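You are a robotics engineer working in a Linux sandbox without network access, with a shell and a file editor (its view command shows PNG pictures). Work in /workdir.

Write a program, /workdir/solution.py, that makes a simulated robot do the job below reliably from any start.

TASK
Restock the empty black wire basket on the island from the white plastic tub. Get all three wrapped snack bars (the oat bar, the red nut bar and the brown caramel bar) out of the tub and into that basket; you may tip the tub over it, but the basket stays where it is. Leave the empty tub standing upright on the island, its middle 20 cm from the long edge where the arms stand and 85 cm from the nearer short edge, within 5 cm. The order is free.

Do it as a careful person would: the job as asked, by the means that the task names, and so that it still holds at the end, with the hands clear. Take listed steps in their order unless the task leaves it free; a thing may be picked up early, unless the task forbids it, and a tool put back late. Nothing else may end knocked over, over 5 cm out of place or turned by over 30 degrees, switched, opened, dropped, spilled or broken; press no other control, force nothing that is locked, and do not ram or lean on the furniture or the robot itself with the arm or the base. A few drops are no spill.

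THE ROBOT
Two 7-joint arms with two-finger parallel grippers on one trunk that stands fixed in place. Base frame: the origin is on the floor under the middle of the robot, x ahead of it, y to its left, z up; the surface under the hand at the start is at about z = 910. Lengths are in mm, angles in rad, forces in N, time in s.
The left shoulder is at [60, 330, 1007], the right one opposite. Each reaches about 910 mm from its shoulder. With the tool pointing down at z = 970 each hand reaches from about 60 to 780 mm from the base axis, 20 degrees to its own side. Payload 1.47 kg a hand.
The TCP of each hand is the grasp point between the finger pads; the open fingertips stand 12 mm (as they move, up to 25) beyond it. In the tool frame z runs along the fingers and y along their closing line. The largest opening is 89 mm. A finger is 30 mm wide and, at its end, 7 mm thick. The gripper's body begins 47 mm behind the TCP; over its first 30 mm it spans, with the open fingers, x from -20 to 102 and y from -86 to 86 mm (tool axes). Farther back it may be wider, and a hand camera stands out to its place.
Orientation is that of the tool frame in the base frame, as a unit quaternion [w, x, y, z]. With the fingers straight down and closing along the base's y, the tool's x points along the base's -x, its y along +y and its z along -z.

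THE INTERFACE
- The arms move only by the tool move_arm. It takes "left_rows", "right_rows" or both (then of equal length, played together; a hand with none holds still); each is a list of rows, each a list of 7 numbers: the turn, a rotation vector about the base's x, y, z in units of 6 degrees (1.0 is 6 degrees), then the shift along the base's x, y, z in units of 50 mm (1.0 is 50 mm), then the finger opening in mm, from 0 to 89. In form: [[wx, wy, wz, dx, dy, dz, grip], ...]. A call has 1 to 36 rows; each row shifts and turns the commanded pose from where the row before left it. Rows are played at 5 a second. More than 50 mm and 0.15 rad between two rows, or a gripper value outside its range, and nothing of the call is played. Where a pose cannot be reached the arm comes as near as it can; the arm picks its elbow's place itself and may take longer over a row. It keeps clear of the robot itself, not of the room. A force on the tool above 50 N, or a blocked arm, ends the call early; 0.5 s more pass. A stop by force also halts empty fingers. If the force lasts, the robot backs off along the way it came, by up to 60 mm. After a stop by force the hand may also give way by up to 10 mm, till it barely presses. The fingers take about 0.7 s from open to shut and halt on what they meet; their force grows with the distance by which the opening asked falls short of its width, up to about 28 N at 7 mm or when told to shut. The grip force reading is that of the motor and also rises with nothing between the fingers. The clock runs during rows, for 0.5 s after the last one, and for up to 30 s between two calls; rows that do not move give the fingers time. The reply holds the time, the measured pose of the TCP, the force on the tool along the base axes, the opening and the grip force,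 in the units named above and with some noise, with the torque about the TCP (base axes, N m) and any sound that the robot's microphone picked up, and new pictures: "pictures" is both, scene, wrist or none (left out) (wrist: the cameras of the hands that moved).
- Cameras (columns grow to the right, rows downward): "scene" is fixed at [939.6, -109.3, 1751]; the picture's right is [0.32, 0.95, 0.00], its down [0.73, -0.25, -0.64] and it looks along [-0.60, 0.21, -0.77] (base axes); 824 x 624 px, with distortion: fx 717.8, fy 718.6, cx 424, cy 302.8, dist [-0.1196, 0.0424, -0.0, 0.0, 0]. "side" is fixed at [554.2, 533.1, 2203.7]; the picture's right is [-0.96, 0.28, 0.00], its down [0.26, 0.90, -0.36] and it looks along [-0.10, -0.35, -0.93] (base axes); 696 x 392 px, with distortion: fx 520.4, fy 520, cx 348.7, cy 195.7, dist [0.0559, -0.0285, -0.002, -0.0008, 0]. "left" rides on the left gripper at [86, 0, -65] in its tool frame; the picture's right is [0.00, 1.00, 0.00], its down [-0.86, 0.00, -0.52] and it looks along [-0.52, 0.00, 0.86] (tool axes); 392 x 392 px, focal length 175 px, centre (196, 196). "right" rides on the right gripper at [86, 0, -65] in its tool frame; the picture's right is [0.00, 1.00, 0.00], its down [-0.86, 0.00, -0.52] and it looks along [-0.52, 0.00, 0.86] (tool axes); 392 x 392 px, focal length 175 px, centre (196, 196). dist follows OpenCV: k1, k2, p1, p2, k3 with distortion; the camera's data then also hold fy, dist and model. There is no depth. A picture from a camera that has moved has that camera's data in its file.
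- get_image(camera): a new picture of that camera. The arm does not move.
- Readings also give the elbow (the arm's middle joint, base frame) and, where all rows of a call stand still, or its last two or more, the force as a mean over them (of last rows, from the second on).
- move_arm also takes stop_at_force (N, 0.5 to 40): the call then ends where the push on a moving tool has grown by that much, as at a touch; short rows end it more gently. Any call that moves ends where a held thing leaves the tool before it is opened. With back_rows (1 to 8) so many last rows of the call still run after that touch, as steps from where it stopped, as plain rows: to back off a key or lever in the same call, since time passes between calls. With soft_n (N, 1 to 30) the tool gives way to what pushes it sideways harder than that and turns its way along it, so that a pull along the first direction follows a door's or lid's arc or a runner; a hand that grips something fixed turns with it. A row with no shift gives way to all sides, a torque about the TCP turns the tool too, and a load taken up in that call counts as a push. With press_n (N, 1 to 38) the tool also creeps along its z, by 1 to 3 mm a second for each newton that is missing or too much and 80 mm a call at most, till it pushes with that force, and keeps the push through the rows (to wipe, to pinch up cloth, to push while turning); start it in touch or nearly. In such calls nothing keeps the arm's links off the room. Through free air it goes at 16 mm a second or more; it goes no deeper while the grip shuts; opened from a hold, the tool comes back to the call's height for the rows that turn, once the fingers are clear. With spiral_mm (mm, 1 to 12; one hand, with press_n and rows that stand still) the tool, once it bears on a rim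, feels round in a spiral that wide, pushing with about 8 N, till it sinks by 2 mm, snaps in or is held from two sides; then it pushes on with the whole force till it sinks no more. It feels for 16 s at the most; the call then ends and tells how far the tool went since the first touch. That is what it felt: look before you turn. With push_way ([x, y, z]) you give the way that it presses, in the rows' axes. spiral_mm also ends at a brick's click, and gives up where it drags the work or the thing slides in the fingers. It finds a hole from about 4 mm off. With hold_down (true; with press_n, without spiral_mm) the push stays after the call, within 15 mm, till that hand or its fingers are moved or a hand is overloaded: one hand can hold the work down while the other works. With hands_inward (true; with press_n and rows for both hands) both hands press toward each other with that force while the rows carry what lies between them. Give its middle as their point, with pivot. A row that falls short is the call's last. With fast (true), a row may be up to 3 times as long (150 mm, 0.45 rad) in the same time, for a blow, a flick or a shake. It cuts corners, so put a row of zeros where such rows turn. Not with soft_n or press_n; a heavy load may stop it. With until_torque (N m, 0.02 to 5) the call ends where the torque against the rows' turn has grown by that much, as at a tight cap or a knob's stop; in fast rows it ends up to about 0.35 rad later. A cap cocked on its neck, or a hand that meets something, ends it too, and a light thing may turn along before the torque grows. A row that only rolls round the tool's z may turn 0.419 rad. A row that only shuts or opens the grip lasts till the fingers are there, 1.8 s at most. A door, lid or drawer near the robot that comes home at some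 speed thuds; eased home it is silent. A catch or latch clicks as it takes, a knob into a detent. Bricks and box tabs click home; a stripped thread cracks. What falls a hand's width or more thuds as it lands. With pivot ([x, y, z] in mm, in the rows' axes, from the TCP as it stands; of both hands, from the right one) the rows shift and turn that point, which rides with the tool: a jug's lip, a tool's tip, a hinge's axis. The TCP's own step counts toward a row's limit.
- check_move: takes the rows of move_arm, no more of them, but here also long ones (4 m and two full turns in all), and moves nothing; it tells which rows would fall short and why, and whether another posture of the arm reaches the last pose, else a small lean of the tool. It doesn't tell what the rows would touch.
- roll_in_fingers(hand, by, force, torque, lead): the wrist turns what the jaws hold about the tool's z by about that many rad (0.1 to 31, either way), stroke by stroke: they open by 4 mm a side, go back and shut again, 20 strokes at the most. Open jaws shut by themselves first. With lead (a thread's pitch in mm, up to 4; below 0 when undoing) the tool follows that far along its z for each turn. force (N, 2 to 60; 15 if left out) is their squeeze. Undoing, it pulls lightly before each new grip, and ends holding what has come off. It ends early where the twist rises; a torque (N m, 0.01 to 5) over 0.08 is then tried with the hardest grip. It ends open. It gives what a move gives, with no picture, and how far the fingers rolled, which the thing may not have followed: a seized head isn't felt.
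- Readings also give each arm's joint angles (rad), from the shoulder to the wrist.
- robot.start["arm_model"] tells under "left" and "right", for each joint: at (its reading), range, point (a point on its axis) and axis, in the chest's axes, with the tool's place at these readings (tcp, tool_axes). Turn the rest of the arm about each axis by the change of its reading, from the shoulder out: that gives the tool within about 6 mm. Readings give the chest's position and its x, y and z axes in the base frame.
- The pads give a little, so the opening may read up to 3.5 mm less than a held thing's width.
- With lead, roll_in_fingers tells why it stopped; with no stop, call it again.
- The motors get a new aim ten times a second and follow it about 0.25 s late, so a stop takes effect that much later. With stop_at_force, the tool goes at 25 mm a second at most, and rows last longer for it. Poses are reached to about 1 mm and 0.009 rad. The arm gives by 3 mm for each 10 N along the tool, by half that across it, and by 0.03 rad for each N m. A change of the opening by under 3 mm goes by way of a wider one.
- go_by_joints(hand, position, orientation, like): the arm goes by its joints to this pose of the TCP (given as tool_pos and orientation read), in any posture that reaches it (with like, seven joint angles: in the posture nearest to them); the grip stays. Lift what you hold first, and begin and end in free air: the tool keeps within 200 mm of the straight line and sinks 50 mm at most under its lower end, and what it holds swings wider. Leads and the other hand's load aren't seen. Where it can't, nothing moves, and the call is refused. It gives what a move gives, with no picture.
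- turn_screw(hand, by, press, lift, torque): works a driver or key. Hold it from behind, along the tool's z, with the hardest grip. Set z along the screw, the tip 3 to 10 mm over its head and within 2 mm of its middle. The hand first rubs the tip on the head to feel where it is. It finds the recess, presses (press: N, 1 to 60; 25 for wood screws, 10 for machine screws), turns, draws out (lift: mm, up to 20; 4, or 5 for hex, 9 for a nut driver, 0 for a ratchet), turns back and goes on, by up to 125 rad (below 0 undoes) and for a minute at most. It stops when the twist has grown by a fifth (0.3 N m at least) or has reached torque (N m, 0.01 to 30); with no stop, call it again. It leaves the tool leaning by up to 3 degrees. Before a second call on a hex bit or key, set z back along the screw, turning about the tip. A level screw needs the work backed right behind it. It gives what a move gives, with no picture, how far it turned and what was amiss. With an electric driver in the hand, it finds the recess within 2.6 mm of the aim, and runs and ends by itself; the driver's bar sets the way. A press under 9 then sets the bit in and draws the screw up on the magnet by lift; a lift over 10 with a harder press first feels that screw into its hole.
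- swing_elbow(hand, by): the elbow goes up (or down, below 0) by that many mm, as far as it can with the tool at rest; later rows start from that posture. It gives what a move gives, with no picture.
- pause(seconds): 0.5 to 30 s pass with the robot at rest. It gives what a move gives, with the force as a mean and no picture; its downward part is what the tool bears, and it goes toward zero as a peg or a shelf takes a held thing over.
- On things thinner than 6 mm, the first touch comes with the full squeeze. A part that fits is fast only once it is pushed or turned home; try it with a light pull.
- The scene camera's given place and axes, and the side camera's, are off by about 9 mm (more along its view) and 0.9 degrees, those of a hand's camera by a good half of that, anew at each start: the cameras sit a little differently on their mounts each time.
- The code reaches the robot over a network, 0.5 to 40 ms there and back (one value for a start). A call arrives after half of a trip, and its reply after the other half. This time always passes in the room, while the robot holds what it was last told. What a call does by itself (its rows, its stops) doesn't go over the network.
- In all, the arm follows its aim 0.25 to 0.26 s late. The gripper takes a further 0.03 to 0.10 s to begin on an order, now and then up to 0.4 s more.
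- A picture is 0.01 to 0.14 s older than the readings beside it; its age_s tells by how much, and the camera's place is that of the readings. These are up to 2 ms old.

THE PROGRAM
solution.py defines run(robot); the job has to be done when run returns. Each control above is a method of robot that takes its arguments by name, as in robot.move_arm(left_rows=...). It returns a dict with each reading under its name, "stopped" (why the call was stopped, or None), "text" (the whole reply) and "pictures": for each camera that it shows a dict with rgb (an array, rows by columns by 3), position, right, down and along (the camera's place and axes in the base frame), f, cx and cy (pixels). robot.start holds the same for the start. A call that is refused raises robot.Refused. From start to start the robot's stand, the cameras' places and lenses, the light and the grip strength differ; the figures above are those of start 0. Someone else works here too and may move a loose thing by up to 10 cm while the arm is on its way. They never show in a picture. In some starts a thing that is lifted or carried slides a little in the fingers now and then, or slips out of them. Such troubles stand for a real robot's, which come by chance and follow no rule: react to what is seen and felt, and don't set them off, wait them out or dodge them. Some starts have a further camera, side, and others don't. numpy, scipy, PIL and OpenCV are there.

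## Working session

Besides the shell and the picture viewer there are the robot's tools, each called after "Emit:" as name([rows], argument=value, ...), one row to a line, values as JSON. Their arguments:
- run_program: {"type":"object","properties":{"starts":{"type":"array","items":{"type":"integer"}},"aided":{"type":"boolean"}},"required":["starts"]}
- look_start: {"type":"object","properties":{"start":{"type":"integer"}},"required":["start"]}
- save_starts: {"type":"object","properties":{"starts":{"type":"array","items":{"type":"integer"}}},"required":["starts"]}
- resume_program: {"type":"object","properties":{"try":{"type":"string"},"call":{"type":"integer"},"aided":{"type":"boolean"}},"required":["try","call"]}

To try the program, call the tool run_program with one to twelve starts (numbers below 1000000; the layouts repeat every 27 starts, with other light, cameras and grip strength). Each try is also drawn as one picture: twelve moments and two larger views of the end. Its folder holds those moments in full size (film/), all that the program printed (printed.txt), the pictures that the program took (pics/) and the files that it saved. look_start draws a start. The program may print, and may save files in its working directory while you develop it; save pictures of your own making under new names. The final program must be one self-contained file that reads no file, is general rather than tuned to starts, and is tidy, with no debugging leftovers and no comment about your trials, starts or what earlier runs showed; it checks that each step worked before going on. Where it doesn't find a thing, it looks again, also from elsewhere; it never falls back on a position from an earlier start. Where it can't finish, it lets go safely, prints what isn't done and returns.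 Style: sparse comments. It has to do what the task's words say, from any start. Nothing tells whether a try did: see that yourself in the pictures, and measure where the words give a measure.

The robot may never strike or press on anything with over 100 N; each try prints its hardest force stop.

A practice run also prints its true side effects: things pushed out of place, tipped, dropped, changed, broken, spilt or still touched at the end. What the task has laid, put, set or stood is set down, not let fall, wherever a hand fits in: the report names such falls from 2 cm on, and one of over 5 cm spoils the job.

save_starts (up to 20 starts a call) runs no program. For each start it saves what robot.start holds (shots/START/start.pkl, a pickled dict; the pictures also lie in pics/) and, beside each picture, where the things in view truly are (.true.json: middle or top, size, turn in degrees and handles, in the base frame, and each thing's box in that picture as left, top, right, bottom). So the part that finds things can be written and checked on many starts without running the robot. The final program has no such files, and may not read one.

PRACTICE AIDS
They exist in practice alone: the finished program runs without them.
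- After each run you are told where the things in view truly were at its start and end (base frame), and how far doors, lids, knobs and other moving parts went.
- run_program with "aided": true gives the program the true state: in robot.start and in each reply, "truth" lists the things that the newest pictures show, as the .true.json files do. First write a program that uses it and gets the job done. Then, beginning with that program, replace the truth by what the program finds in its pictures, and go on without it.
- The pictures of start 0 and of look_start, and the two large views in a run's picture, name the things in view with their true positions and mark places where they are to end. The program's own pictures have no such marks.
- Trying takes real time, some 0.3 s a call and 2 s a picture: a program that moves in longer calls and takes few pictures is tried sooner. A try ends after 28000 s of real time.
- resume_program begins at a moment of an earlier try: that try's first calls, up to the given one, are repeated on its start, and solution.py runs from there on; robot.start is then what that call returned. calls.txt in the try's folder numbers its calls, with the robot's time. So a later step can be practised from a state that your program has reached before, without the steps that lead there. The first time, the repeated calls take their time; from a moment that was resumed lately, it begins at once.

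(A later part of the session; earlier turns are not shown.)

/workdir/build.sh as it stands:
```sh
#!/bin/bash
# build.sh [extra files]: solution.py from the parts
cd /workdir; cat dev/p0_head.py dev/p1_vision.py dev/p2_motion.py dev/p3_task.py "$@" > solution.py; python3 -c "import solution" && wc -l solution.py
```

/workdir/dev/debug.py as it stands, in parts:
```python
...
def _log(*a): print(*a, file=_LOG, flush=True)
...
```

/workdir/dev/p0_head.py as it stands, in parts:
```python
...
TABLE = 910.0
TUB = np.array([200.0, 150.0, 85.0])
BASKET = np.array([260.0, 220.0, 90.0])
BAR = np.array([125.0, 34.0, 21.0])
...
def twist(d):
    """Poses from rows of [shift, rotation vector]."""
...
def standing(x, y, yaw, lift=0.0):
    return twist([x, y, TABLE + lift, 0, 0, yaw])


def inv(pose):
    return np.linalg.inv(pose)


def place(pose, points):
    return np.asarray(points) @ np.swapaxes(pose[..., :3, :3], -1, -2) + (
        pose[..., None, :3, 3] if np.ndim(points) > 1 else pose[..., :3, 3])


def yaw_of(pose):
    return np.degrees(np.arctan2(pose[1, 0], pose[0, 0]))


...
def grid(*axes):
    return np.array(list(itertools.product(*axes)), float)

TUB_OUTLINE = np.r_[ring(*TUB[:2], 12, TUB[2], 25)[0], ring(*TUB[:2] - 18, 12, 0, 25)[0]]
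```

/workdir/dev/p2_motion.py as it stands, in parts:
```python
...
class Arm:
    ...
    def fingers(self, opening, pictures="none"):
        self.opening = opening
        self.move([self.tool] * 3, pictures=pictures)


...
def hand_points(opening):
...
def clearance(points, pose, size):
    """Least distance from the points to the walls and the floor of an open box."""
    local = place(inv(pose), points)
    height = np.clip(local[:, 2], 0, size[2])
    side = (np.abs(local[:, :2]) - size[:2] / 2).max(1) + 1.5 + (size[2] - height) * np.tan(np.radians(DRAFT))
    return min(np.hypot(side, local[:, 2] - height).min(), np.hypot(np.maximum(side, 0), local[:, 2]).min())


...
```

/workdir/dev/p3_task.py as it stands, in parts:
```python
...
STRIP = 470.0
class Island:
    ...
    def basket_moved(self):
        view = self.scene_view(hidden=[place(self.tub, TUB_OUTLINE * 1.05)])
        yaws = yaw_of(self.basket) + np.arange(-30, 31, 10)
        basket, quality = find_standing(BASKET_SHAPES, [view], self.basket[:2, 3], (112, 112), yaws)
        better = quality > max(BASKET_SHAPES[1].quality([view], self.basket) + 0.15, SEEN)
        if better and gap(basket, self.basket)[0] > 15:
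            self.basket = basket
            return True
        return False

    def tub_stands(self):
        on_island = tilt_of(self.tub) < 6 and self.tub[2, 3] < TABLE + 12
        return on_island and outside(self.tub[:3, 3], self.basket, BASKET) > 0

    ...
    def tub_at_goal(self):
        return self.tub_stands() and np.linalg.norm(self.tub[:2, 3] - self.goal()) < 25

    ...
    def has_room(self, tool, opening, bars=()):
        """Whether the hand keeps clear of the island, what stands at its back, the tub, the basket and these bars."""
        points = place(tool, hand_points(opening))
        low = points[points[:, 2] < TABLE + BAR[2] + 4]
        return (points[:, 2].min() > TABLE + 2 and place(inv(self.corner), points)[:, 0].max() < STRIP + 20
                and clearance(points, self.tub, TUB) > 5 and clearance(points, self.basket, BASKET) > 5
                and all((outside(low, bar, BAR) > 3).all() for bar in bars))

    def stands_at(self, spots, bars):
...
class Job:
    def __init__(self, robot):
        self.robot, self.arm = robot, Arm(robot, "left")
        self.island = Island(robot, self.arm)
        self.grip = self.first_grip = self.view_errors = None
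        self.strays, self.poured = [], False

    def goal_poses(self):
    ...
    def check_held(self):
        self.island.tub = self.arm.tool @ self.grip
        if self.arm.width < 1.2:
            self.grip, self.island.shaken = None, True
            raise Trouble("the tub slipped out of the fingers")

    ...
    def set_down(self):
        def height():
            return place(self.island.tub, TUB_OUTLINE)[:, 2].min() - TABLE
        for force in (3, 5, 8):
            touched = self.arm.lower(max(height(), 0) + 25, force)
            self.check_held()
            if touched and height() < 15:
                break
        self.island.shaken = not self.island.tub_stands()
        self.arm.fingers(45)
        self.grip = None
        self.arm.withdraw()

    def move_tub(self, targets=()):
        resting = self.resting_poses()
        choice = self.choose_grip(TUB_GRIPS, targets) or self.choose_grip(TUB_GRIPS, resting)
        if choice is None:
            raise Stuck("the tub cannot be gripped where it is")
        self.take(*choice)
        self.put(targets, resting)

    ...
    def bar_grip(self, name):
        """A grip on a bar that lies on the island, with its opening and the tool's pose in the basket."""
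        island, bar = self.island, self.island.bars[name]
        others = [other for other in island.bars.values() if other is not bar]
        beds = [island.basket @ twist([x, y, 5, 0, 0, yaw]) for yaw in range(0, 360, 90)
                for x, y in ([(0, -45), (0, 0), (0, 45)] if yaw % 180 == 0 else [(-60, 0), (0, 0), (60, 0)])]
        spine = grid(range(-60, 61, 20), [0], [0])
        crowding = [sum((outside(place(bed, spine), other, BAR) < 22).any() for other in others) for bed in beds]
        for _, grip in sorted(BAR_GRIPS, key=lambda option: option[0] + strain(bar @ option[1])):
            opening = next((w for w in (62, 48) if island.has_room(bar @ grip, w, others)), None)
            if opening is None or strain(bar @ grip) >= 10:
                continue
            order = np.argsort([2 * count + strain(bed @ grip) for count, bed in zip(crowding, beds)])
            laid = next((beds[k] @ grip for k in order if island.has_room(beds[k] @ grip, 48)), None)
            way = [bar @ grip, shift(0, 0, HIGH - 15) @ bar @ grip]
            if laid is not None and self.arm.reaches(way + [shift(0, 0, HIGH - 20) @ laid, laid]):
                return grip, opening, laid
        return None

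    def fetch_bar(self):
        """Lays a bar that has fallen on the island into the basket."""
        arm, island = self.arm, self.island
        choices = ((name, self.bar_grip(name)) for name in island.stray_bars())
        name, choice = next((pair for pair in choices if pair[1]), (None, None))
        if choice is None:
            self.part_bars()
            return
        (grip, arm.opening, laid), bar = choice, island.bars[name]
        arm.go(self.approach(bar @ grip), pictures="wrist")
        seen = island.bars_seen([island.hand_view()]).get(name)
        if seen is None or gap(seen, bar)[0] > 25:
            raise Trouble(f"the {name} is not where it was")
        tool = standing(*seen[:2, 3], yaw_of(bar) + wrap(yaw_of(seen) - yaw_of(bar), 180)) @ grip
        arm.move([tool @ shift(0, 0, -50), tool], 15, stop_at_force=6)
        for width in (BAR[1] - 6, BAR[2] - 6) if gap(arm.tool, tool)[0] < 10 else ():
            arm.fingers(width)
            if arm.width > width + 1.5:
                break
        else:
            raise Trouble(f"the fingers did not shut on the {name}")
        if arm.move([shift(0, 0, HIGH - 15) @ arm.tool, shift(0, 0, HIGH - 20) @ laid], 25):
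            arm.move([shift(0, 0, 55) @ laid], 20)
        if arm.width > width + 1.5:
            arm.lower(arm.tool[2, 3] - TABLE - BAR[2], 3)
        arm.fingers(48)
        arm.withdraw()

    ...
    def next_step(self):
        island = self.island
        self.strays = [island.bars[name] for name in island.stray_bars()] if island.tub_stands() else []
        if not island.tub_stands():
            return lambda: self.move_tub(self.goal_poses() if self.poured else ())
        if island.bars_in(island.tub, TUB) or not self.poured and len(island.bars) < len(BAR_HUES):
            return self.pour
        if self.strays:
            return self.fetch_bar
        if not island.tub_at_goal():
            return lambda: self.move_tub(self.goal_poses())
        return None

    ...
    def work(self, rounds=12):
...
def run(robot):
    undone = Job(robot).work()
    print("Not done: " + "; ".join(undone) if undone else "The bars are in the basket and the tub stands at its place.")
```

View /workdir/runs/015_start61/film.png

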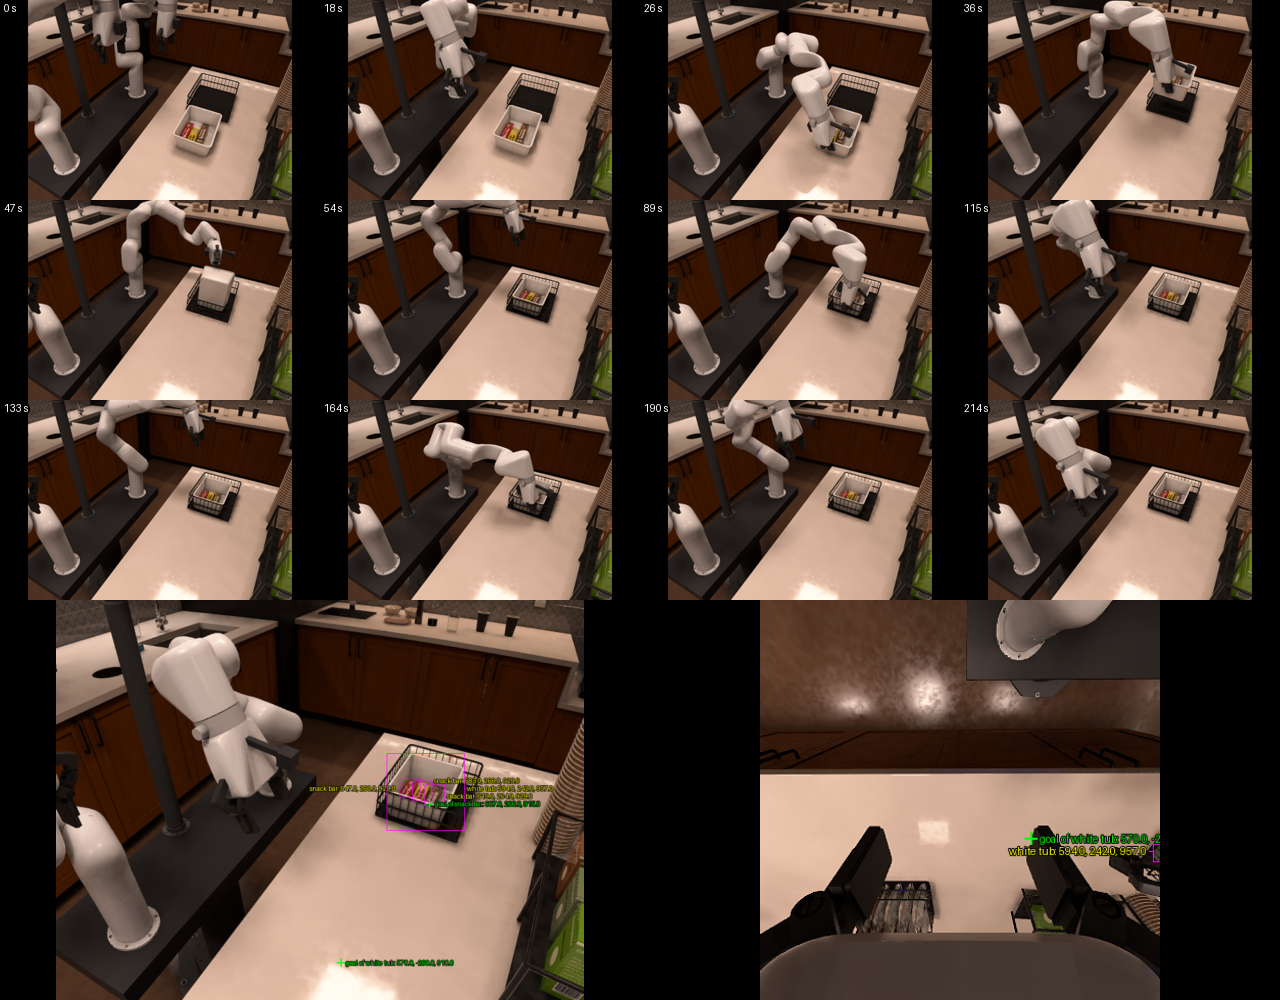

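```bash
cd /workdir; python3 - <<'EOF'
p='dev/p3_task.py'; s=open(p).read()
def rep(a,b):
    global s
    assert s.count(a)==1,(a,s.count(a)); s=s.replace(a,b)
rep('''        points = place(tool, hand_points(opening))
        low = points[points[:, 2] < TABLE + BAR[2] + 4]
        return (points[:, 2].min() > TABLE + 2 and place(inv(self.corner), points)[:, 0].max() < STRIP + 20
                and clearance(points, self.tub, TUB) > 5 and clearance(points, self.basket, BASKET) > 5
''','''        points = place(tool, hand_points(opening))
        shutting = np.r_[points, place(tool, grid([-15, 0, 15], np.linspace(-opening, opening, 9) / 2, [0, 22]))]
        low = points[points[:, 2] < TABLE + BAR[2] + 4]
        return (points[:, 2].min() > TABLE + 2 and place(inv(self.corner), points)[:, 0].max() < STRIP + 20
                and clearance(points, self.tub, TUB) > 5 and clearance(shutting, self.basket, BASKET) > 5
''')
rep('''        beds = [island.basket @ twist([x, y, 5, 0, 0, yaw]) for yaw in range(0, 360, 90)
                for x, y in ([(0, -45), (0, 0), (0, 45)] if yaw % 180 == 0 else [(-60, 0), (0, 0), (60, 0)])]
''','''        beds = island.basket @ twist(grid([-52, 0, 52], [0], [5], [0], [0], [90, 270]))
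''')
rep("island.has_room(beds[k] @ grip, 48)","island.has_room(beds[k] @ grip, 42)")
rep('''        arm.fingers(48)
''','''        arm.fingers(42)
''')
rep("        self.strays, self.poured = [], False\n","        self.strays, self.poured, self.fallen = [], False, False\n")
rep("            self.grip, self.island.shaken = None, True\n","            self.grip, self.fallen, self.island.shaken = None, True, True\n")
rep('''        self.arm.fingers(45)
        self.grip = None
''','''        self.arm.fingers(45)
        self.grip, self.fallen = None, False
''')
rep('''        if not island.tub_at_goal():
            return lambda''','''        if self.fallen or not island.tub_at_goal():
            return lambda''')
open(p,'w').write(s)
EOF
cat >> dev/inject.py <<'EOF'
    if at[0] == 'pre':
        h = Job.next_step
        def step(self):
            r = h(self)
            if not done[0]:
                done[0] = True; T = self.island.tub; _log('INJECTED', at)
                return lambda: self.move_tub([standing(T[0, 3] + at[1], T[1, 3] + at[2], yaw_of(T) + at[3] + k) for k in (0, 180)])
            return r
        Job.next_step = step
EOF
cat > /tmp/plan.py <<'EOF'
_PLAN = {66: ('leg',6), 67: ('leg',6), 68: ('spill',-40,-270,4), 70: ('pre',20,-100,0), 71: ('pre',80,-50,30), 72: ('pre',-90,30,-30), 73: ('leg',12)}
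EOF
./build.sh dev/debug.py dev/inject.py /tmp/plan.py
```

```text
1165 solution.py
```

Emit:
run_program(starts=[66,67,68,70,71,72,73], aided=true)

```text
start 66: the program ran to its end; ended at 170 s after 64 calls; force stops 0; side effects: none; picture: runs/016_start66/film.png
truly, at the start (base frame, mm): snack bar middle [536.0, -4.0, 924.0], turned 92.0 degrees; cookie basket top [550.0, 300.0, 915.0], turned 90.0 degrees; snack bar middle [568.0, 45.0, 924.0], turned 92.0 degrees; snack bar middle [501.0, 20.0, 924.0], turned 90.0 degrees; white tub middle [549.0, 20.0, 952.0], turned 90.0 degrees; island snack end top [510.0, -800.0, 910.0], turned 90.0 degrees; cookie basket middle [550.0, 300.0, 955.0], turned 90.0 degrees
truly, at the end (base frame, mm): snack bar middle [536.0, 342.0, 925.0], turned -88.0 degrees; cookie basket top [550.0, 299.0, 915.0], turned 90.0 degrees; snack bar middle [572.0, 345.0, 925.0], turned -87.0 degrees; snack bar middle [500.0, 345.0, 925.0], turned -86.0 degrees; white tub middle [518.0, -212.0, 952.0], turned 15.0 degrees; island snack end top [510.0, -800.0, 910.0], turned 90.0 degrees; cookie basket middle [550.0, 299.0, 955.0], turned 90.0 degrees; wrapped cup sleeve middle [880.0, 290.0, 1187.0], turned 90.0 degrees
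the tub slipped out of the fingers
The bars are in the basket and the tub stands at its place.

start 67: the program ran to its end; ended at 170 s after 64 calls; force stops 0; side effects: none; picture: runs/016_start67/film.png
truly, at the start (base frame, mm): snack bar middle [586.0, -55.0, 924.0], turned 92.0 degrees; cookie basket top [600.0, 250.0, 915.0], turned 90.0 degrees; snack bar middle [618.0, -5.0, 924.0], turned 92.0 degrees; snack bar middle [551.0, -30.0, 924.0], turned 90.0 degrees; white tub middle [599.0, -30.0, 952.0], turned 90.0 degrees
truly, at the end (base frame, mm): snack bar middle [580.0, 288.0, 925.0], turned -89.0 degrees; cookie basket top [600.0, 250.0, 915.0], turned 90.0 degrees; snack bar middle [616.0, 290.0, 925.0], turned -91.0 degrees; snack bar middle [542.0, 289.0, 925.0], turned -90.0 degrees; white tub middle [570.0, -256.0, 952.0], turned 15.0 degrees; island snack end top [560.0, -850.0, 910.0], turned 90.0 degrees; cookie basket middle [600.0, 250.0, 955.0], turned 90.0 degrees
the tub slipped out of the fingers
The bars are in the basket and the tub stands at its place.

start 68: the program ran to its end; ended at 212 s after 77 calls; force stops 0; side effects: none; picture: runs/016_start68/film.png
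truly, at the start (base frame, mm): snack bar middle [586.0, -4.0, 924.0], turned 92.0 degrees; cookie basket top [600.0, 300.0, 915.0], turned 90.0 degrees; snack bar middle [618.0, 45.0, 924.0], turned 92.0 degrees; snack bar middle [551.0, 20.0, 924.0], turned 90.0 degrees; white tub middle [599.0, 20.0, 952.0], turned 90.0 degrees; island snack end top [560.0, -800.0, 910.0], turned 90.0 degrees
truly, at the end (base frame, mm): snack bar middle [590.0, 356.0, 925.0], turned 180.0 degrees; cookie basket top [600.0, 301.0, 915.0], turned 90.0 degrees; snack bar middle [599.0, 252.0, 925.0], turned -179.0 degrees; snack bar middle [596.0, 300.0, 925.0], turned 3.0 degrees; white tub middle [567.0, -204.0, 952.0], turned 15.0 degrees; island snack end top [560.0, -800.0, 910.0], turned 90.0 degrees
injected spill
The bars are in the basket and the tub stands at its place.

start 70: the program ran to its end; ended at 141 s after 56 calls; force stops 0; side effects: none; picture: runs/016_start70/film.png
truly, at the start (base frame, mm): snack bar middle [586.0, -54.0, 924.0], turned 92.0 degrees; cookie basket top [600.0, 250.0, 915.0], turned 90.0 degrees; snack bar middle [618.0, -5.0, 924.0], turned 92.0 degrees; snack bar middle [551.0, -30.0, 924.0], turned 90.0 degrees; white tub middle [599.0, -30.0, 952.0], turned 90.0 degrees; cookie basket middle [600.0, 250.0, 955.0], turned 90.0 degrees
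truly, at the end (base frame, mm): snack bar middle [584.0, 296.0, 925.0], turned -90.0 degrees; cookie basket top [600.0, 255.0, 915.0], turned 89.0 degrees; snack bar middle [625.0, 293.0, 925.0], turned -90.0 degrees; snack bar middle [547.0, 292.0, 925.0], turned -89.0 degrees; white tub middle [570.0, -257.0, 952.0], turned 15.0 degrees; island snack end top [560.0, -850.0, 910.0], turned 90.0 degrees; cookie basket middle [600.0, 255.0, 955.0], turned 89.0 degrees
The bars are in the basket and the tub stands at its place.

start 71: the program ran to its end; ended at 143 s after 56 calls; force stops 0; side effects: none; picture: runs/016_start71/film.png
truly, at the start (base frame, mm): snack bar middle [586.0, -4.0, 924.0], turned 92.0 degrees; cookie basket top [600.0, 300.0, 915.0], turned 90.0 degrees; snack bar middle [618.0, 45.0, 924.0], turned 92.0 degrees; snack bar middle [551.0, 20.0, 924.0], turned 90.0 degrees; white tub middle [599.0, 20.0, 952.0], turned 90.0 degrees
truly, at the end (base frame, mm): snack bar middle [584.0, 352.0, 925.0], turned -91.0 degrees; cookie basket top [600.0, 304.0, 915.0], turned 89.0 degrees; snack bar middle [623.0, 349.0, 925.0], turned -89.0 degrees; snack bar middle [548.0, 352.0, 925.0], turned -91.0 degrees; white tub middle [564.0, -213.0, 952.0], turned 15.0 degrees; island snack end top [560.0, -800.0, 910.0], turned 90.0 degrees; cookie basket middle [600.0, 304.0, 955.0], turned 89.0 degrees
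The bars are in the basket and the tub stands at its place.

start 72: the program ran to its end; ended at 115 s after 43 calls; force stops 0; side effects: none; picture: runs/016_start72/film.png
truly, at the start (base frame, mm): snack bar middle [586.0, -54.0, 924.0], turned 92.0 degrees; cookie basket top [600.0, 250.0, 915.0], turned 90.0 degrees; snack bar middle [618.0, -5.0, 924.0], turned 92.0 degrees; snack bar middle [551.0, -30.0, 924.0], turned 90.0 degrees; white tub middle [599.0, -30.0, 952.0], turned 90.0 degrees; island snack end top [560.0, -850.0, 910.0], turned 90.0 degrees; cookie basket middle [600.0, 250.0, 955.0], turned 90.0 degrees
truly, at the end (base frame, mm): snack bar middle [587.0, 298.0, 925.0], turned -93.0 degrees; cookie basket top [600.0, 255.0, 915.0], turned 89.0 degrees; snack bar middle [625.0, 292.0, 925.0], turned -91.0 degrees; snack bar middle [546.0, 294.0, 925.0], turned -91.0 degrees; white tub middle [570.0, -256.0, 952.0], turned 15.0 degrees; island snack end top [560.0, -850.0, 910.0], turned 90.0 degrees; cookie basket middle [600.0, 255.0, 955.0], turned 89.0 degrees
The bars are in the basket and the tub stands at its place.

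start 73: the program ran to its end; ended at 114 s after 44 calls; force stops 0; side effects: none; picture: runs/016_start73/film.png
truly, at the start (base frame, mm): snack bar middle [586.0, -5.0, 924.0], turned 92.0 degrees; cookie basket top [600.0, 300.0, 915.0], turned 90.0 degrees; snack bar middle [618.0, 45.0, 924.0], turned 92.0 degrees; snack bar middle [551.0, 20.0, 924.0], turned 90.0 degrees; white tub middle [599.0, 20.0, 952.0], turned 90.0 degrees; island snack end top [560.0, -800.0, 910.0], turned 90.0 degrees
truly, at the end (base frame, mm): snack bar middle [585.0, 341.0, 925.0], turned -90.0 degrees; cookie basket top [600.0, 300.0, 915.0], turned 90.0 degrees; snack bar middle [621.0, 341.0, 925.0], turned -91.0 degrees; snack bar middle [544.0, 344.0, 925.0], turned -85.0 degrees; white tub middle [568.0, -208.0, 952.0], turned 0.0 degrees; island snack end top [560.0, -800.0, 910.0], turned 90.0 degrees; cookie basket middle [600.0, 300.0, 955.0], turned 90.0 degrees
the tub slipped out of the fingers
The bars are in the basket and the tub stands at its place.
```

```bash
cd /workdir; python3 - <<'EOF'
import re
for n in (70,71,72):
    print('==',n); last=None; prev=[]
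    for l in open(f'runs/016_start{n}/log.txt'):
        if l.startswith('move'):
            m=re.findall(r"\('coo', (\[[^]]*\]), (-?\d+)",l); w=re.findall(r"\('whi', (\[[^]]*\]), (-?\d+), (\d+)",l)
            s=re.sub(r'q=\[.*','',l)[:150].strip()+' '+str(w)+str(m)
            if m and last and m[0]!=last:
                print('\n'.join(prev[-5:])); print(s); print()
            if m: last=m[0]
            prev.append(s)
        elif l.startswith(('convey','choose','survey','take')): prev.append(l[:140].strip())
EOF
```

```text
== 70
move #19 t=59.7 left (619,-34,1008 y1 t159) want (619,-32,1008 y1 t159) ok=True w=2.7 F=[0.4, 0.0, -2.9] [('[617, -130, 989]', '90', '1')][('[600, 250, 955]', '90')]
convey tub (617,-129,946 y90 t1) slid [-0. -0.  1.] 1deg cpu0.5
move #20 t=62.1 left (559,60,1009 y2 t159) want (559,58,1008 y2 t159) ok=True w=3.3 F=[-0.9, 0.5, -2.6] [('[558, -36, 993]', '90', '1')][('[600, 250, 955]', '90')]
convey tub (559,-37,950 y90 t1) slid [-0. -0.  1.] 1deg cpu0.5
move #21 t=65.0 left (560,60,970 y2 t159) want (559,60,945 y2 t159) ok=False w=3.3 F=[-0.3, 0.6, -1.9] [('[559, -37, 953]', '90', '0')][('[600, 250, 955]', '90')]
move #22 t=66.6 left (560,58,971 y2 t158) want (560,60,970 y2 t159) ok=True w=45.0 F=[0.4, -2.7, 2.4] [('[559, -37, 952]', '90', '0')][('[600, 254, 955]', '89')]

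convey tub (617,-129,946 y90 t1) slid [-0. -0.  1.] 1deg cpu0.5
move #20 t=62.1 left (559,60,1009 y2 t159) want (559,58,1008 y2 t159) ok=True w=3.3 F=[-0.9, 0.5, -2.6] [('[558, -36, 993]', '90', '1')][('[600, 250, 955]', '90')]
convey tub (559,-37,950 y90 t1) slid [-0. -0.  1.] 1deg cpu0.5
move #21 t=65.0 left (560,60,970 y2 t159) want (559,60,945 y2 t159) ok=False w=3.3 F=[-0.3, 0.6, -1.9] [('[559, -37, 953]', '90', '0')][('[600, 250, 955]', '90')]
move #22 t=66.6 left (560,58,971 y2 t158) want (560,60,970 y2 t159) ok=True w=45.0 F=[0.4, -2.7, 2.4] [('[559, -37, 952]', '90', '0')][('[600, 254, 955]', '89')]
move #23 t=68.3 left (530,68,1118 y2 t158) want (530,67,1120 y2 t158) ok=True w=45.0 F=[-0.2, 0.2, 0.1] [('[559, -37, 952]', '90', '0')][('[600, 255, 955]', '89')]

== 71
move #19 t=61.7 left (628,50,1006 y31 t160) want (628,50,1005 y31 t160) ok=True w=2.6 F=[0.5, 0.5, -2.1] [('[677, -32, 989]', '120', '2')][('[600, 300, 955]', '90')]
convey tub (675,-32,946 y-61 t1) slid [-0. -0.  2.] 1deg cpu0.5
move #20 t=64.5 left (555,106,1006 y2 t159) want (555,105,1006 y2 t160) ok=True w=2.6 F=[-0.2, -0.1, -2.8] [('[557, 9, 992]', '90', '0')][('[600, 300, 955]', '90')]
convey tub (560,9,945 y-90 t2) slid [ 0. -0.  7.] 2deg cpu0.5
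move #21 t=67.5 left (555,106,967 y2 t159) want (555,106,948 y2 t159) ok=False w=3.2 F=[-0.3, -0.8, -1.6] [('[557, 10, 953]', '90', '0')][('[600, 300, 955]', '90')]
move #22 t=69.0 left (555,104,968 y2 t159) want (555,106,967 y2 t159) ok=True w=45.0 F=[0.9, -2.6, 2.3] [('[558, 9, 952]', '90', '0')][('[600, 304, 955]', '89')]

== 72
convey tub (600,-32,946 y89 t2) slid [-0.  0.  1.] 1deg cpu0.4
move #9 t=31.9 left (495,-95,1116 y-25 t159) want (496,-96,1119 y-24 t159) ok=True w=3.6 F=[-0.2, -0.2, -2.7] [('[532, -6, 1098]', '68', '1')][('[600, 250, 955]', '90')]
convey tub (533,-6,1056 y67 t1) slid [-1.  1.  4.] 1deg cpu0.4
move #10 t=33.4 left (461,-83,1123 y-32 t160) want (462,-82,1121 y-32 t160) ok=True w=3.6 F=[0.4, -0.1, -2.0] [('[509, 1, 1104]', '60', '0')][('[600, 250, 955]', '90')]
convey tub (509,0,1061 y60 t1) slid [-1.  1.  5.] 2deg cpu0.5
move #11 t=40.9 left (463,-83,971 y-32 t160) want (461,-83,948 y-32 t160) ok=False w=2.9 F=[-0.1, -1.4, -2.8] [('[511, 1, 953]', '60', '0')][('[600, 254, 955]', '89')]

choose_grip (-96,0,58 y-92 t159) 50 cpu0.0
move #17 t=57.2 left (437,-76,1042 y-31 t160) want (438,-74,1043 y-31 t159) ok=True w=50.4 F=[0.4, -0.1, 0.4] [('[511, 1, 952]', '60', '0')][('[600, 254, 955]', '89')]
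move #18 t=61.5 left (463,-81,968 y-32 t159) want (463,-83,968 y-32 t159) ok=True w=50.4 F=[0.2, 0.3, -0.9] [('[511, 1, 952]', '60', '0')][('[600, 254, 955]', '89')]
move #19 t=63.2 left (463,-81,968 y-32 t159) want (463,-81,968 y-32 t159) ok=True w=2.8 F=[0.3, 0.4, -0.1] [('[511, 1, 952]', '60', '0')][('[600, 254, 955]', '89')]
take None tub (512,1,910 y60 t0) cpu1.9
move #20 t=66.8 left (462,-81,1116 y-32 t159) want (463,-81,1119 y-32 t159) ok=True w=3.4 F=[0.3, 0.5, -2.7] [('[512, 2, 1087]', '59', '3')][('[600, 255, 955]', '89')]
```

```bash
cd /workdir; python3 - <<'EOF'
p='dev/p3_task.py'; s=open(p).read()
def rep(a,b):
    global s
    assert s.count(a)==1,(a,s.count(a)); s=s.replace(a,b)
rep('''        self.island.shaken = not self.island.tub_stands()
        self.arm.fingers(45)
''','''        self.island.shaken = not self.island.tub_stands()
        self.arm.fingers(next((w for w in (45, 32) if self.island.has_room(self.arm.tool, w)), 22))
''')
rep('''    undone = Job(robot).work()
    print("Not done: " + "; ".join(undone) if undone else "The bars are in the basket and the tub stands at its place.")
''','''    undone = Job(robot).work()
    if undone:
        print("Not done: " + "; ".join(undone))
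    else:
        print("The bars are in the basket and the tub stands at its place.")
''')
open(p,'w').write(s)
p='dev/p0_head.py'; s=open(p).read()
rep('''float)

TUB_OUTLINE''','''float)


TUB_OUTLINE''')
s=s.rstrip('\n')+'\n'
open(p,'w').write(s)
EOF
./build.sh; awk 'length>120{print FILENAME": "FNR": "length}' solution.py; python3 -m pyflakes solution.py 2>&1 | head; python3 - <<'EOF'
import ast,re
s=open('/workdir/solution.py').read(); t=ast.parse(s)
names=set()
for n in ast.walk(t):
    if isinstance(n,(ast.FunctionDef,ast.ClassDef)): names.add(n.name)
    if isinstance(n,ast.Name) and isinstance(n.ctx,ast.Store): names.add(n.id)
    if isinstance(n,ast.Attribute) and isinstance(n.ctx,ast.Store): names.add(n.attr)
print([n for n in names if len(re.findall(r'\b'+n+r'\b',s))<2])
print(re.findall(r'\n{4,}',s)); print([l for l in s.split('\n') if '#' in l])
EOF
cat > /tmp/plan.py <<'EOF'
_PLAN = {76: ('pre',20,-100,0), 77: ('pre',80,-50,30), 78: ('leg',3), 79: ('leg',5), 80: ('leg',9), 81: ('leg',10)}
EOF
./build.sh dev/debug.py dev/inject.py /tmp/plan.py
```

```text
1066 solution.py
python3.13: No module named pyflakes
['run']
[]
['# ---------------------------------------------------------------- geometry (4x4 poses, mm, degrees)', '# ---------------------------------------------------------------- pictures', '# ---------------------------------------------------------------- shapes and their fit', '# ---------------------------------------------------------------- the arm, its grips and its ways', '# ---------------------------------------------------------------- what the robot knows of the island', '# ---------------------------------------------------------------- the job']
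1167 solution.py
```

Emit:
run_program(starts=[76,77,78,79,80,81], aided=true)

```text
start 76: the program ran to its end; ended at 140 s after 55 calls; force stops 0; side effects: none; picture: runs/017_start76/film.png
truly, at the start (base frame, mm): snack bar middle [586.0, -5.0, 924.0], turned 92.0 degrees; cookie basket top [600.0, 300.0, 915.0], turned 90.0 degrees; snack bar middle [618.0, 45.0, 924.0], turned 92.0 degrees; snack bar middle [551.0, 20.0, 924.0], turned 90.0 degrees; white tub middle [599.0, 20.0, 952.0], turned 90.0 degrees
truly, at the end (base frame, mm): snack bar middle [573.0, 341.0, 925.0], turned -88.0 degrees; cookie basket top [600.0, 300.0, 915.0], turned 90.0 degrees; snack bar middle [617.0, 339.0, 925.0], turned -90.0 degrees; snack bar middle [539.0, 334.0, 925.0], turned -89.0 degrees; white tub middle [573.0, -211.0, 952.0], turned 15.0 degrees; island snack end top [560.0, -800.0, 910.0], turned 90.0 degrees; cookie basket middle [600.0, 300.0, 955.0], turned 90.0 degrees
The bars are in the basket and the tub stands at its place.

start 77: the program ran to its end; ended at 146 s after 56 calls; force stops 0; side effects: none; picture: runs/017_start77/film.png
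truly, at the start (base frame, mm): snack bar middle [586.0, -5.0, 924.0], turned 92.0 degrees; cookie basket top [600.0, 300.0, 915.0], turned 90.0 degrees; snack bar middle [618.0, 45.0, 924.0], turned 92.0 degrees; snack bar middle [551.0, 20.0, 924.0], turned 90.0 degrees; white tub middle [599.0, 20.0, 952.0], turned 90.0 degrees; cookie basket middle [600.0, 300.0, 955.0], turned 90.0 degrees
truly, at the end (base frame, mm): snack bar middle [587.0, 339.0, 925.0], turned -90.0 degrees; cookie basket top [600.0, 301.0, 915.0], turned 90.0 degrees; snack bar middle [623.0, 336.0, 925.0], turned -91.0 degrees; snack bar middle [548.0, 346.0, 925.0], turned -93.0 degrees; white tub middle [572.0, -210.0, 952.0], turned 14.0 degrees; island snack end top [560.0, -800.0, 910.0], turned 90.0 degrees; cookie basket middle [600.0, 301.0, 955.0], turned 90.0 degrees
The bars are in the basket and the tub stands at its place.

start 78: the program ran to its end; ended at 192 s after 72 calls; force stops 0; side effects: none; picture: runs/017_start78/film.png
truly, at the start (base frame, mm): snack bar middle [586.0, -5.0, 924.0], turned 92.0 degrees; cookie basket top [600.0, 300.0, 915.0], turned 90.0 degrees; snack bar middle [618.0, 45.0, 924.0], turned 92.0 degrees; snack bar middle [551.0, 20.0, 924.0], turned 90.0 degrees; white tub middle [599.0, 20.0, 952.0], turned 90.0 degrees; island snack end top [560.0, -800.0, 910.0], turned 90.0 degrees
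truly, at the end (base frame, mm): snack bar middle [585.0, 331.0, 925.0], turned -89.0 degrees; cookie basket top [600.0, 299.0, 915.0], turned 90.0 degrees; snack bar middle [624.0, 327.0, 925.0], turned -89.0 degrees; snack bar middle [545.0, 332.0, 925.0], turned -90.0 degrees; white tub middle [565.0, -214.0, 952.0], turned -1.0 degrees; island snack end top [560.0, -800.0, 910.0], turned 90.0 degrees; cookie basket middle [600.0, 299.0, 955.0], turned 90.0 degrees
the tub slipped out of the fingers
the tub slipped out of the fingers
The bars are in the basket and the tub stands at its place.

start 79: the program ran to its end; ended at 170 s after 63 calls; force stops 0; side effects: none; picture: runs/017_start79/film.png
truly, at the start (base frame, mm): snack bar middle [586.0, -5.0, 924.0], turned 92.0 degrees; cookie basket top [600.0, 300.0, 915.0], turned 90.0 degrees; snack bar middle [618.0, 45.0, 924.0], turned 92.0 degrees; snack bar middle [551.0, 20.0, 924.0], turned 90.0 degrees; white tub middle [599.0, 20.0, 952.0], turned 90.0 degrees
truly, at the end (base frame, mm): snack bar middle [585.0, 349.0, 925.0], turned -90.0 degrees; cookie basket top [600.0, 300.0, 915.0], turned 90.0 degrees; snack bar middle [622.0, 343.0, 925.0], turned -88.0 degrees; snack bar middle [549.0, 350.0, 925.0], turned -88.0 degrees; white tub middle [566.0, -211.0, 952.0], turned 15.0 degrees; island snack end top [560.0, -800.0, 910.0], turned 90.0 degrees; cookie basket middle [600.0, 300.0, 955.0], turned 90.0 degrees
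the tub slipped out of the fingers
The bars are in the basket and the tub stands at its place.

start 80: the program ran to its end; ended at 115 s after 43 calls; force stops 0; side effects: none; picture: runs/017_start80/film.png
truly, at the start (base frame, mm): snack bar middle [586.0, -5.0, 924.0], turned 92.0 degrees; cookie basket top [600.0, 300.0, 915.0], turned 90.0 degrees; snack bar middle [618.0, 45.0, 924.0], turned 92.0 degrees; snack bar middle [551.0, 20.0, 924.0], turned 90.0 degrees; white tub middle [599.0, 20.0, 952.0], turned 90.0 degrees; island snack end top [560.0, -800.0, 910.0], turned 90.0 degrees; cookie basket middle [600.0, 300.0, 955.0], turned 90.0 degrees
truly, at the end (base frame, mm): snack bar middle [583.0, 345.0, 925.0], turned -91.0 degrees; cookie basket top [600.0, 300.0, 915.0], turned 90.0 degrees; snack bar middle [621.0, 345.0, 925.0], turned -93.0 degrees; snack bar middle [543.0, 342.0, 925.0], turned -90.0 degrees; white tub middle [567.0, -208.0, 952.0], turned 15.0 degrees; island snack end top [560.0, -800.0, 910.0], turned 90.0 degrees; cookie basket middle [600.0, 300.0, 955.0], turned 90.0 degrees
the tub slipped out of the fingers
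The bars are in the basket and the tub stands at its place.

start 81: the program ran to its end; ended at 117 s after 44 calls; force stops 0; side effects: none; picture: runs/017_start81/film.png
truly, at the start (base frame, mm): snack bar middle [536.0, -4.0, 924.0], turned 92.0 degrees; cookie basket top [550.0, 300.0, 915.0], turned 90.0 degrees; snack bar middle [568.0, 45.0, 924.0], turned 92.0 degrees; snack bar middle [501.0, 20.0, 924.0], turned 90.0 degrees; white tub middle [549.0, 20.0, 952.0], turned 90.0 degrees; island snack end top [510.0, -800.0, 910.0], turned 90.0 degrees; cookie basket middle [550.0, 300.0, 955.0], turned 90.0 degrees
truly, at the end (base frame, mm): snack bar middle [534.0, 338.0, 925.0], turned -90.0 degrees; cookie basket top [550.0, 300.0, 915.0], turned 90.0 degrees; snack bar middle [571.0, 337.0, 925.0], turned -92.0 degrees; snack bar middle [497.0, 339.0, 925.0], turned -91.0 degrees; white tub middle [521.0, -210.0, 952.0], turned 90.0 degrees; island snack end top [510.0, -800.0, 910.0], turned 90.0 degrees; cookie basket middle [550.0, 300.0, 955.0], turned 90.0 degrees; wrapped cup sleeve middle [880.0, 290.0, 1187.0], turned 90.0 degrees
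the tub slipped out of the fingers
The bars are in the basket and the tub stands at its place.
```

```bash
cd /workdir; ./build.sh; echo "harness/file refs:"; grep -n "truth\|_PLAN\|open(\|pickle\|_log\|imread\|imwrite" solution.py; echo "(end)"; awk 'length>120{print FNR": "length}' solution.py; md5sum solution.py; ls runs | sed 's/.*start//' | sort -n | uniq | tr '\n' ' '; echo; tail -75 solution.py
```

```text
1066 solution.py
harness/file refs:
(end)
7ab0321e0a45ea93562c2d27526ada2d  solution.py
0 1 2 3 4 5 6 7 8 9 10 11 12 13 14 15 16 17 18 19 20 21 22 23 24 25 26 27 28 29 30 31 32 40 41 42 43 44 45 46 47 48 49 50 51 52 53 54 55 56 57 58 59 60 61 62 63 64 65 66 67 68 70 71 72 73 76 77 78 79 80 81 100 101 102 103 
            outline = place(moved, grid([-62, 0, 62], [-17, 17], [0]))
            near = [(island.basket, BASKET), (island.tub, TUB), *((other, BAR) for other in others)]
            room = min(outside(outline, *thing).min() for thing in near)
            if place(inv(island.corner), outline)[:, 0].min() > 30 and room > -3 and island.has_room(start, 0):
                options.append((max(strain(start), strain(end)) - min(room, 30) / 10, start, end))
        for _, start, end in sorted(options, key=lambda option: option[0]):
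            if strain(start) < 10 and arm.reaches(self.approach(start) + [start, end]):
                arm.opening = 0
                arm.go(self.approach(start) + [shift(0, 0, 20) @ start])
                if arm.lower(30, 3):
                    arm.move([end @ inv(start) @ arm.tool], 8, press_n=5)
                arm.withdraw()
                return
        raise Stuck("the bars on the island cannot be gripped")

    def recover(self):
        """Stands a tub that is still held on the island, and gets the hand clear."""
        steps = [lambda: self.put(self.resting_poses(), self.goal_poses()), self.set_down]
        for step in steps:
            if self.grip is not None:
                try:
                    step()
                except (Trouble, self.robot.Refused) as trouble:
                    print(trouble)
        if self.arm.tool[2, 3] < TABLE + 180 or self.arm.opening < 89 and self.island.shaken:
            self.arm.withdraw()

    def next_step(self):
        island = self.island
        self.strays = [island.bars[name] for name in island.stray_bars()] if island.tub_stands() else []
        if not island.tub_stands():
            return lambda: self.move_tub(self.goal_poses() if self.poured else ())
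        if island.bars_in(island.tub, TUB) or not self.poured and len(island.bars) < len(BAR_HUES):
            return self.pour
        if self.strays:
            return self.fetch_bar
        if self.fallen or not island.tub_at_goal():
            return lambda: self.move_tub(self.goal_poses())
        return None

    def undone(self):
        island = self.island
        done = island.bars_in(island.basket, BASKET) if island.tub_stands() else []
        left = [f"the {name} is not known to be in the basket" for name in BAR_HUES if name not in done]
        return left + ([] if island.tub_at_goal() else ["the tub does not stand at its place"])

    def work(self, rounds=12):
        Arm(self.robot, "right").move([shift(270, -480, 1260) @ DOWN])
        self.arm.move([shift(380, 250, 1240) @ turn("z", 90) @ DOWN])
        undone, stuck = ["the job could not be checked"], 0
        for left in range(rounds, -1, -1):
            try:
                self.island.survey(stuck)
                undone, step = self.undone(), self.next_step()
                if step is None or left == 0:
                    break
                step()
                stuck = 0
            except NotFound as trouble:
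                return [str(trouble), *undone]
            except (Trouble, self.robot.Refused) as trouble:
                print(trouble)
                self.recover()
                stuck += isinstance(trouble, Stuck)
                if stuck == len(LOOKOUTS):
                    break
        return undone


def run(robot):
    undone = Job(robot).work()
    if undone:
        print("Not done: " + "; ".join(undone))
    else:
        print("The bars are in the basket and the tub stands at its place.")
```

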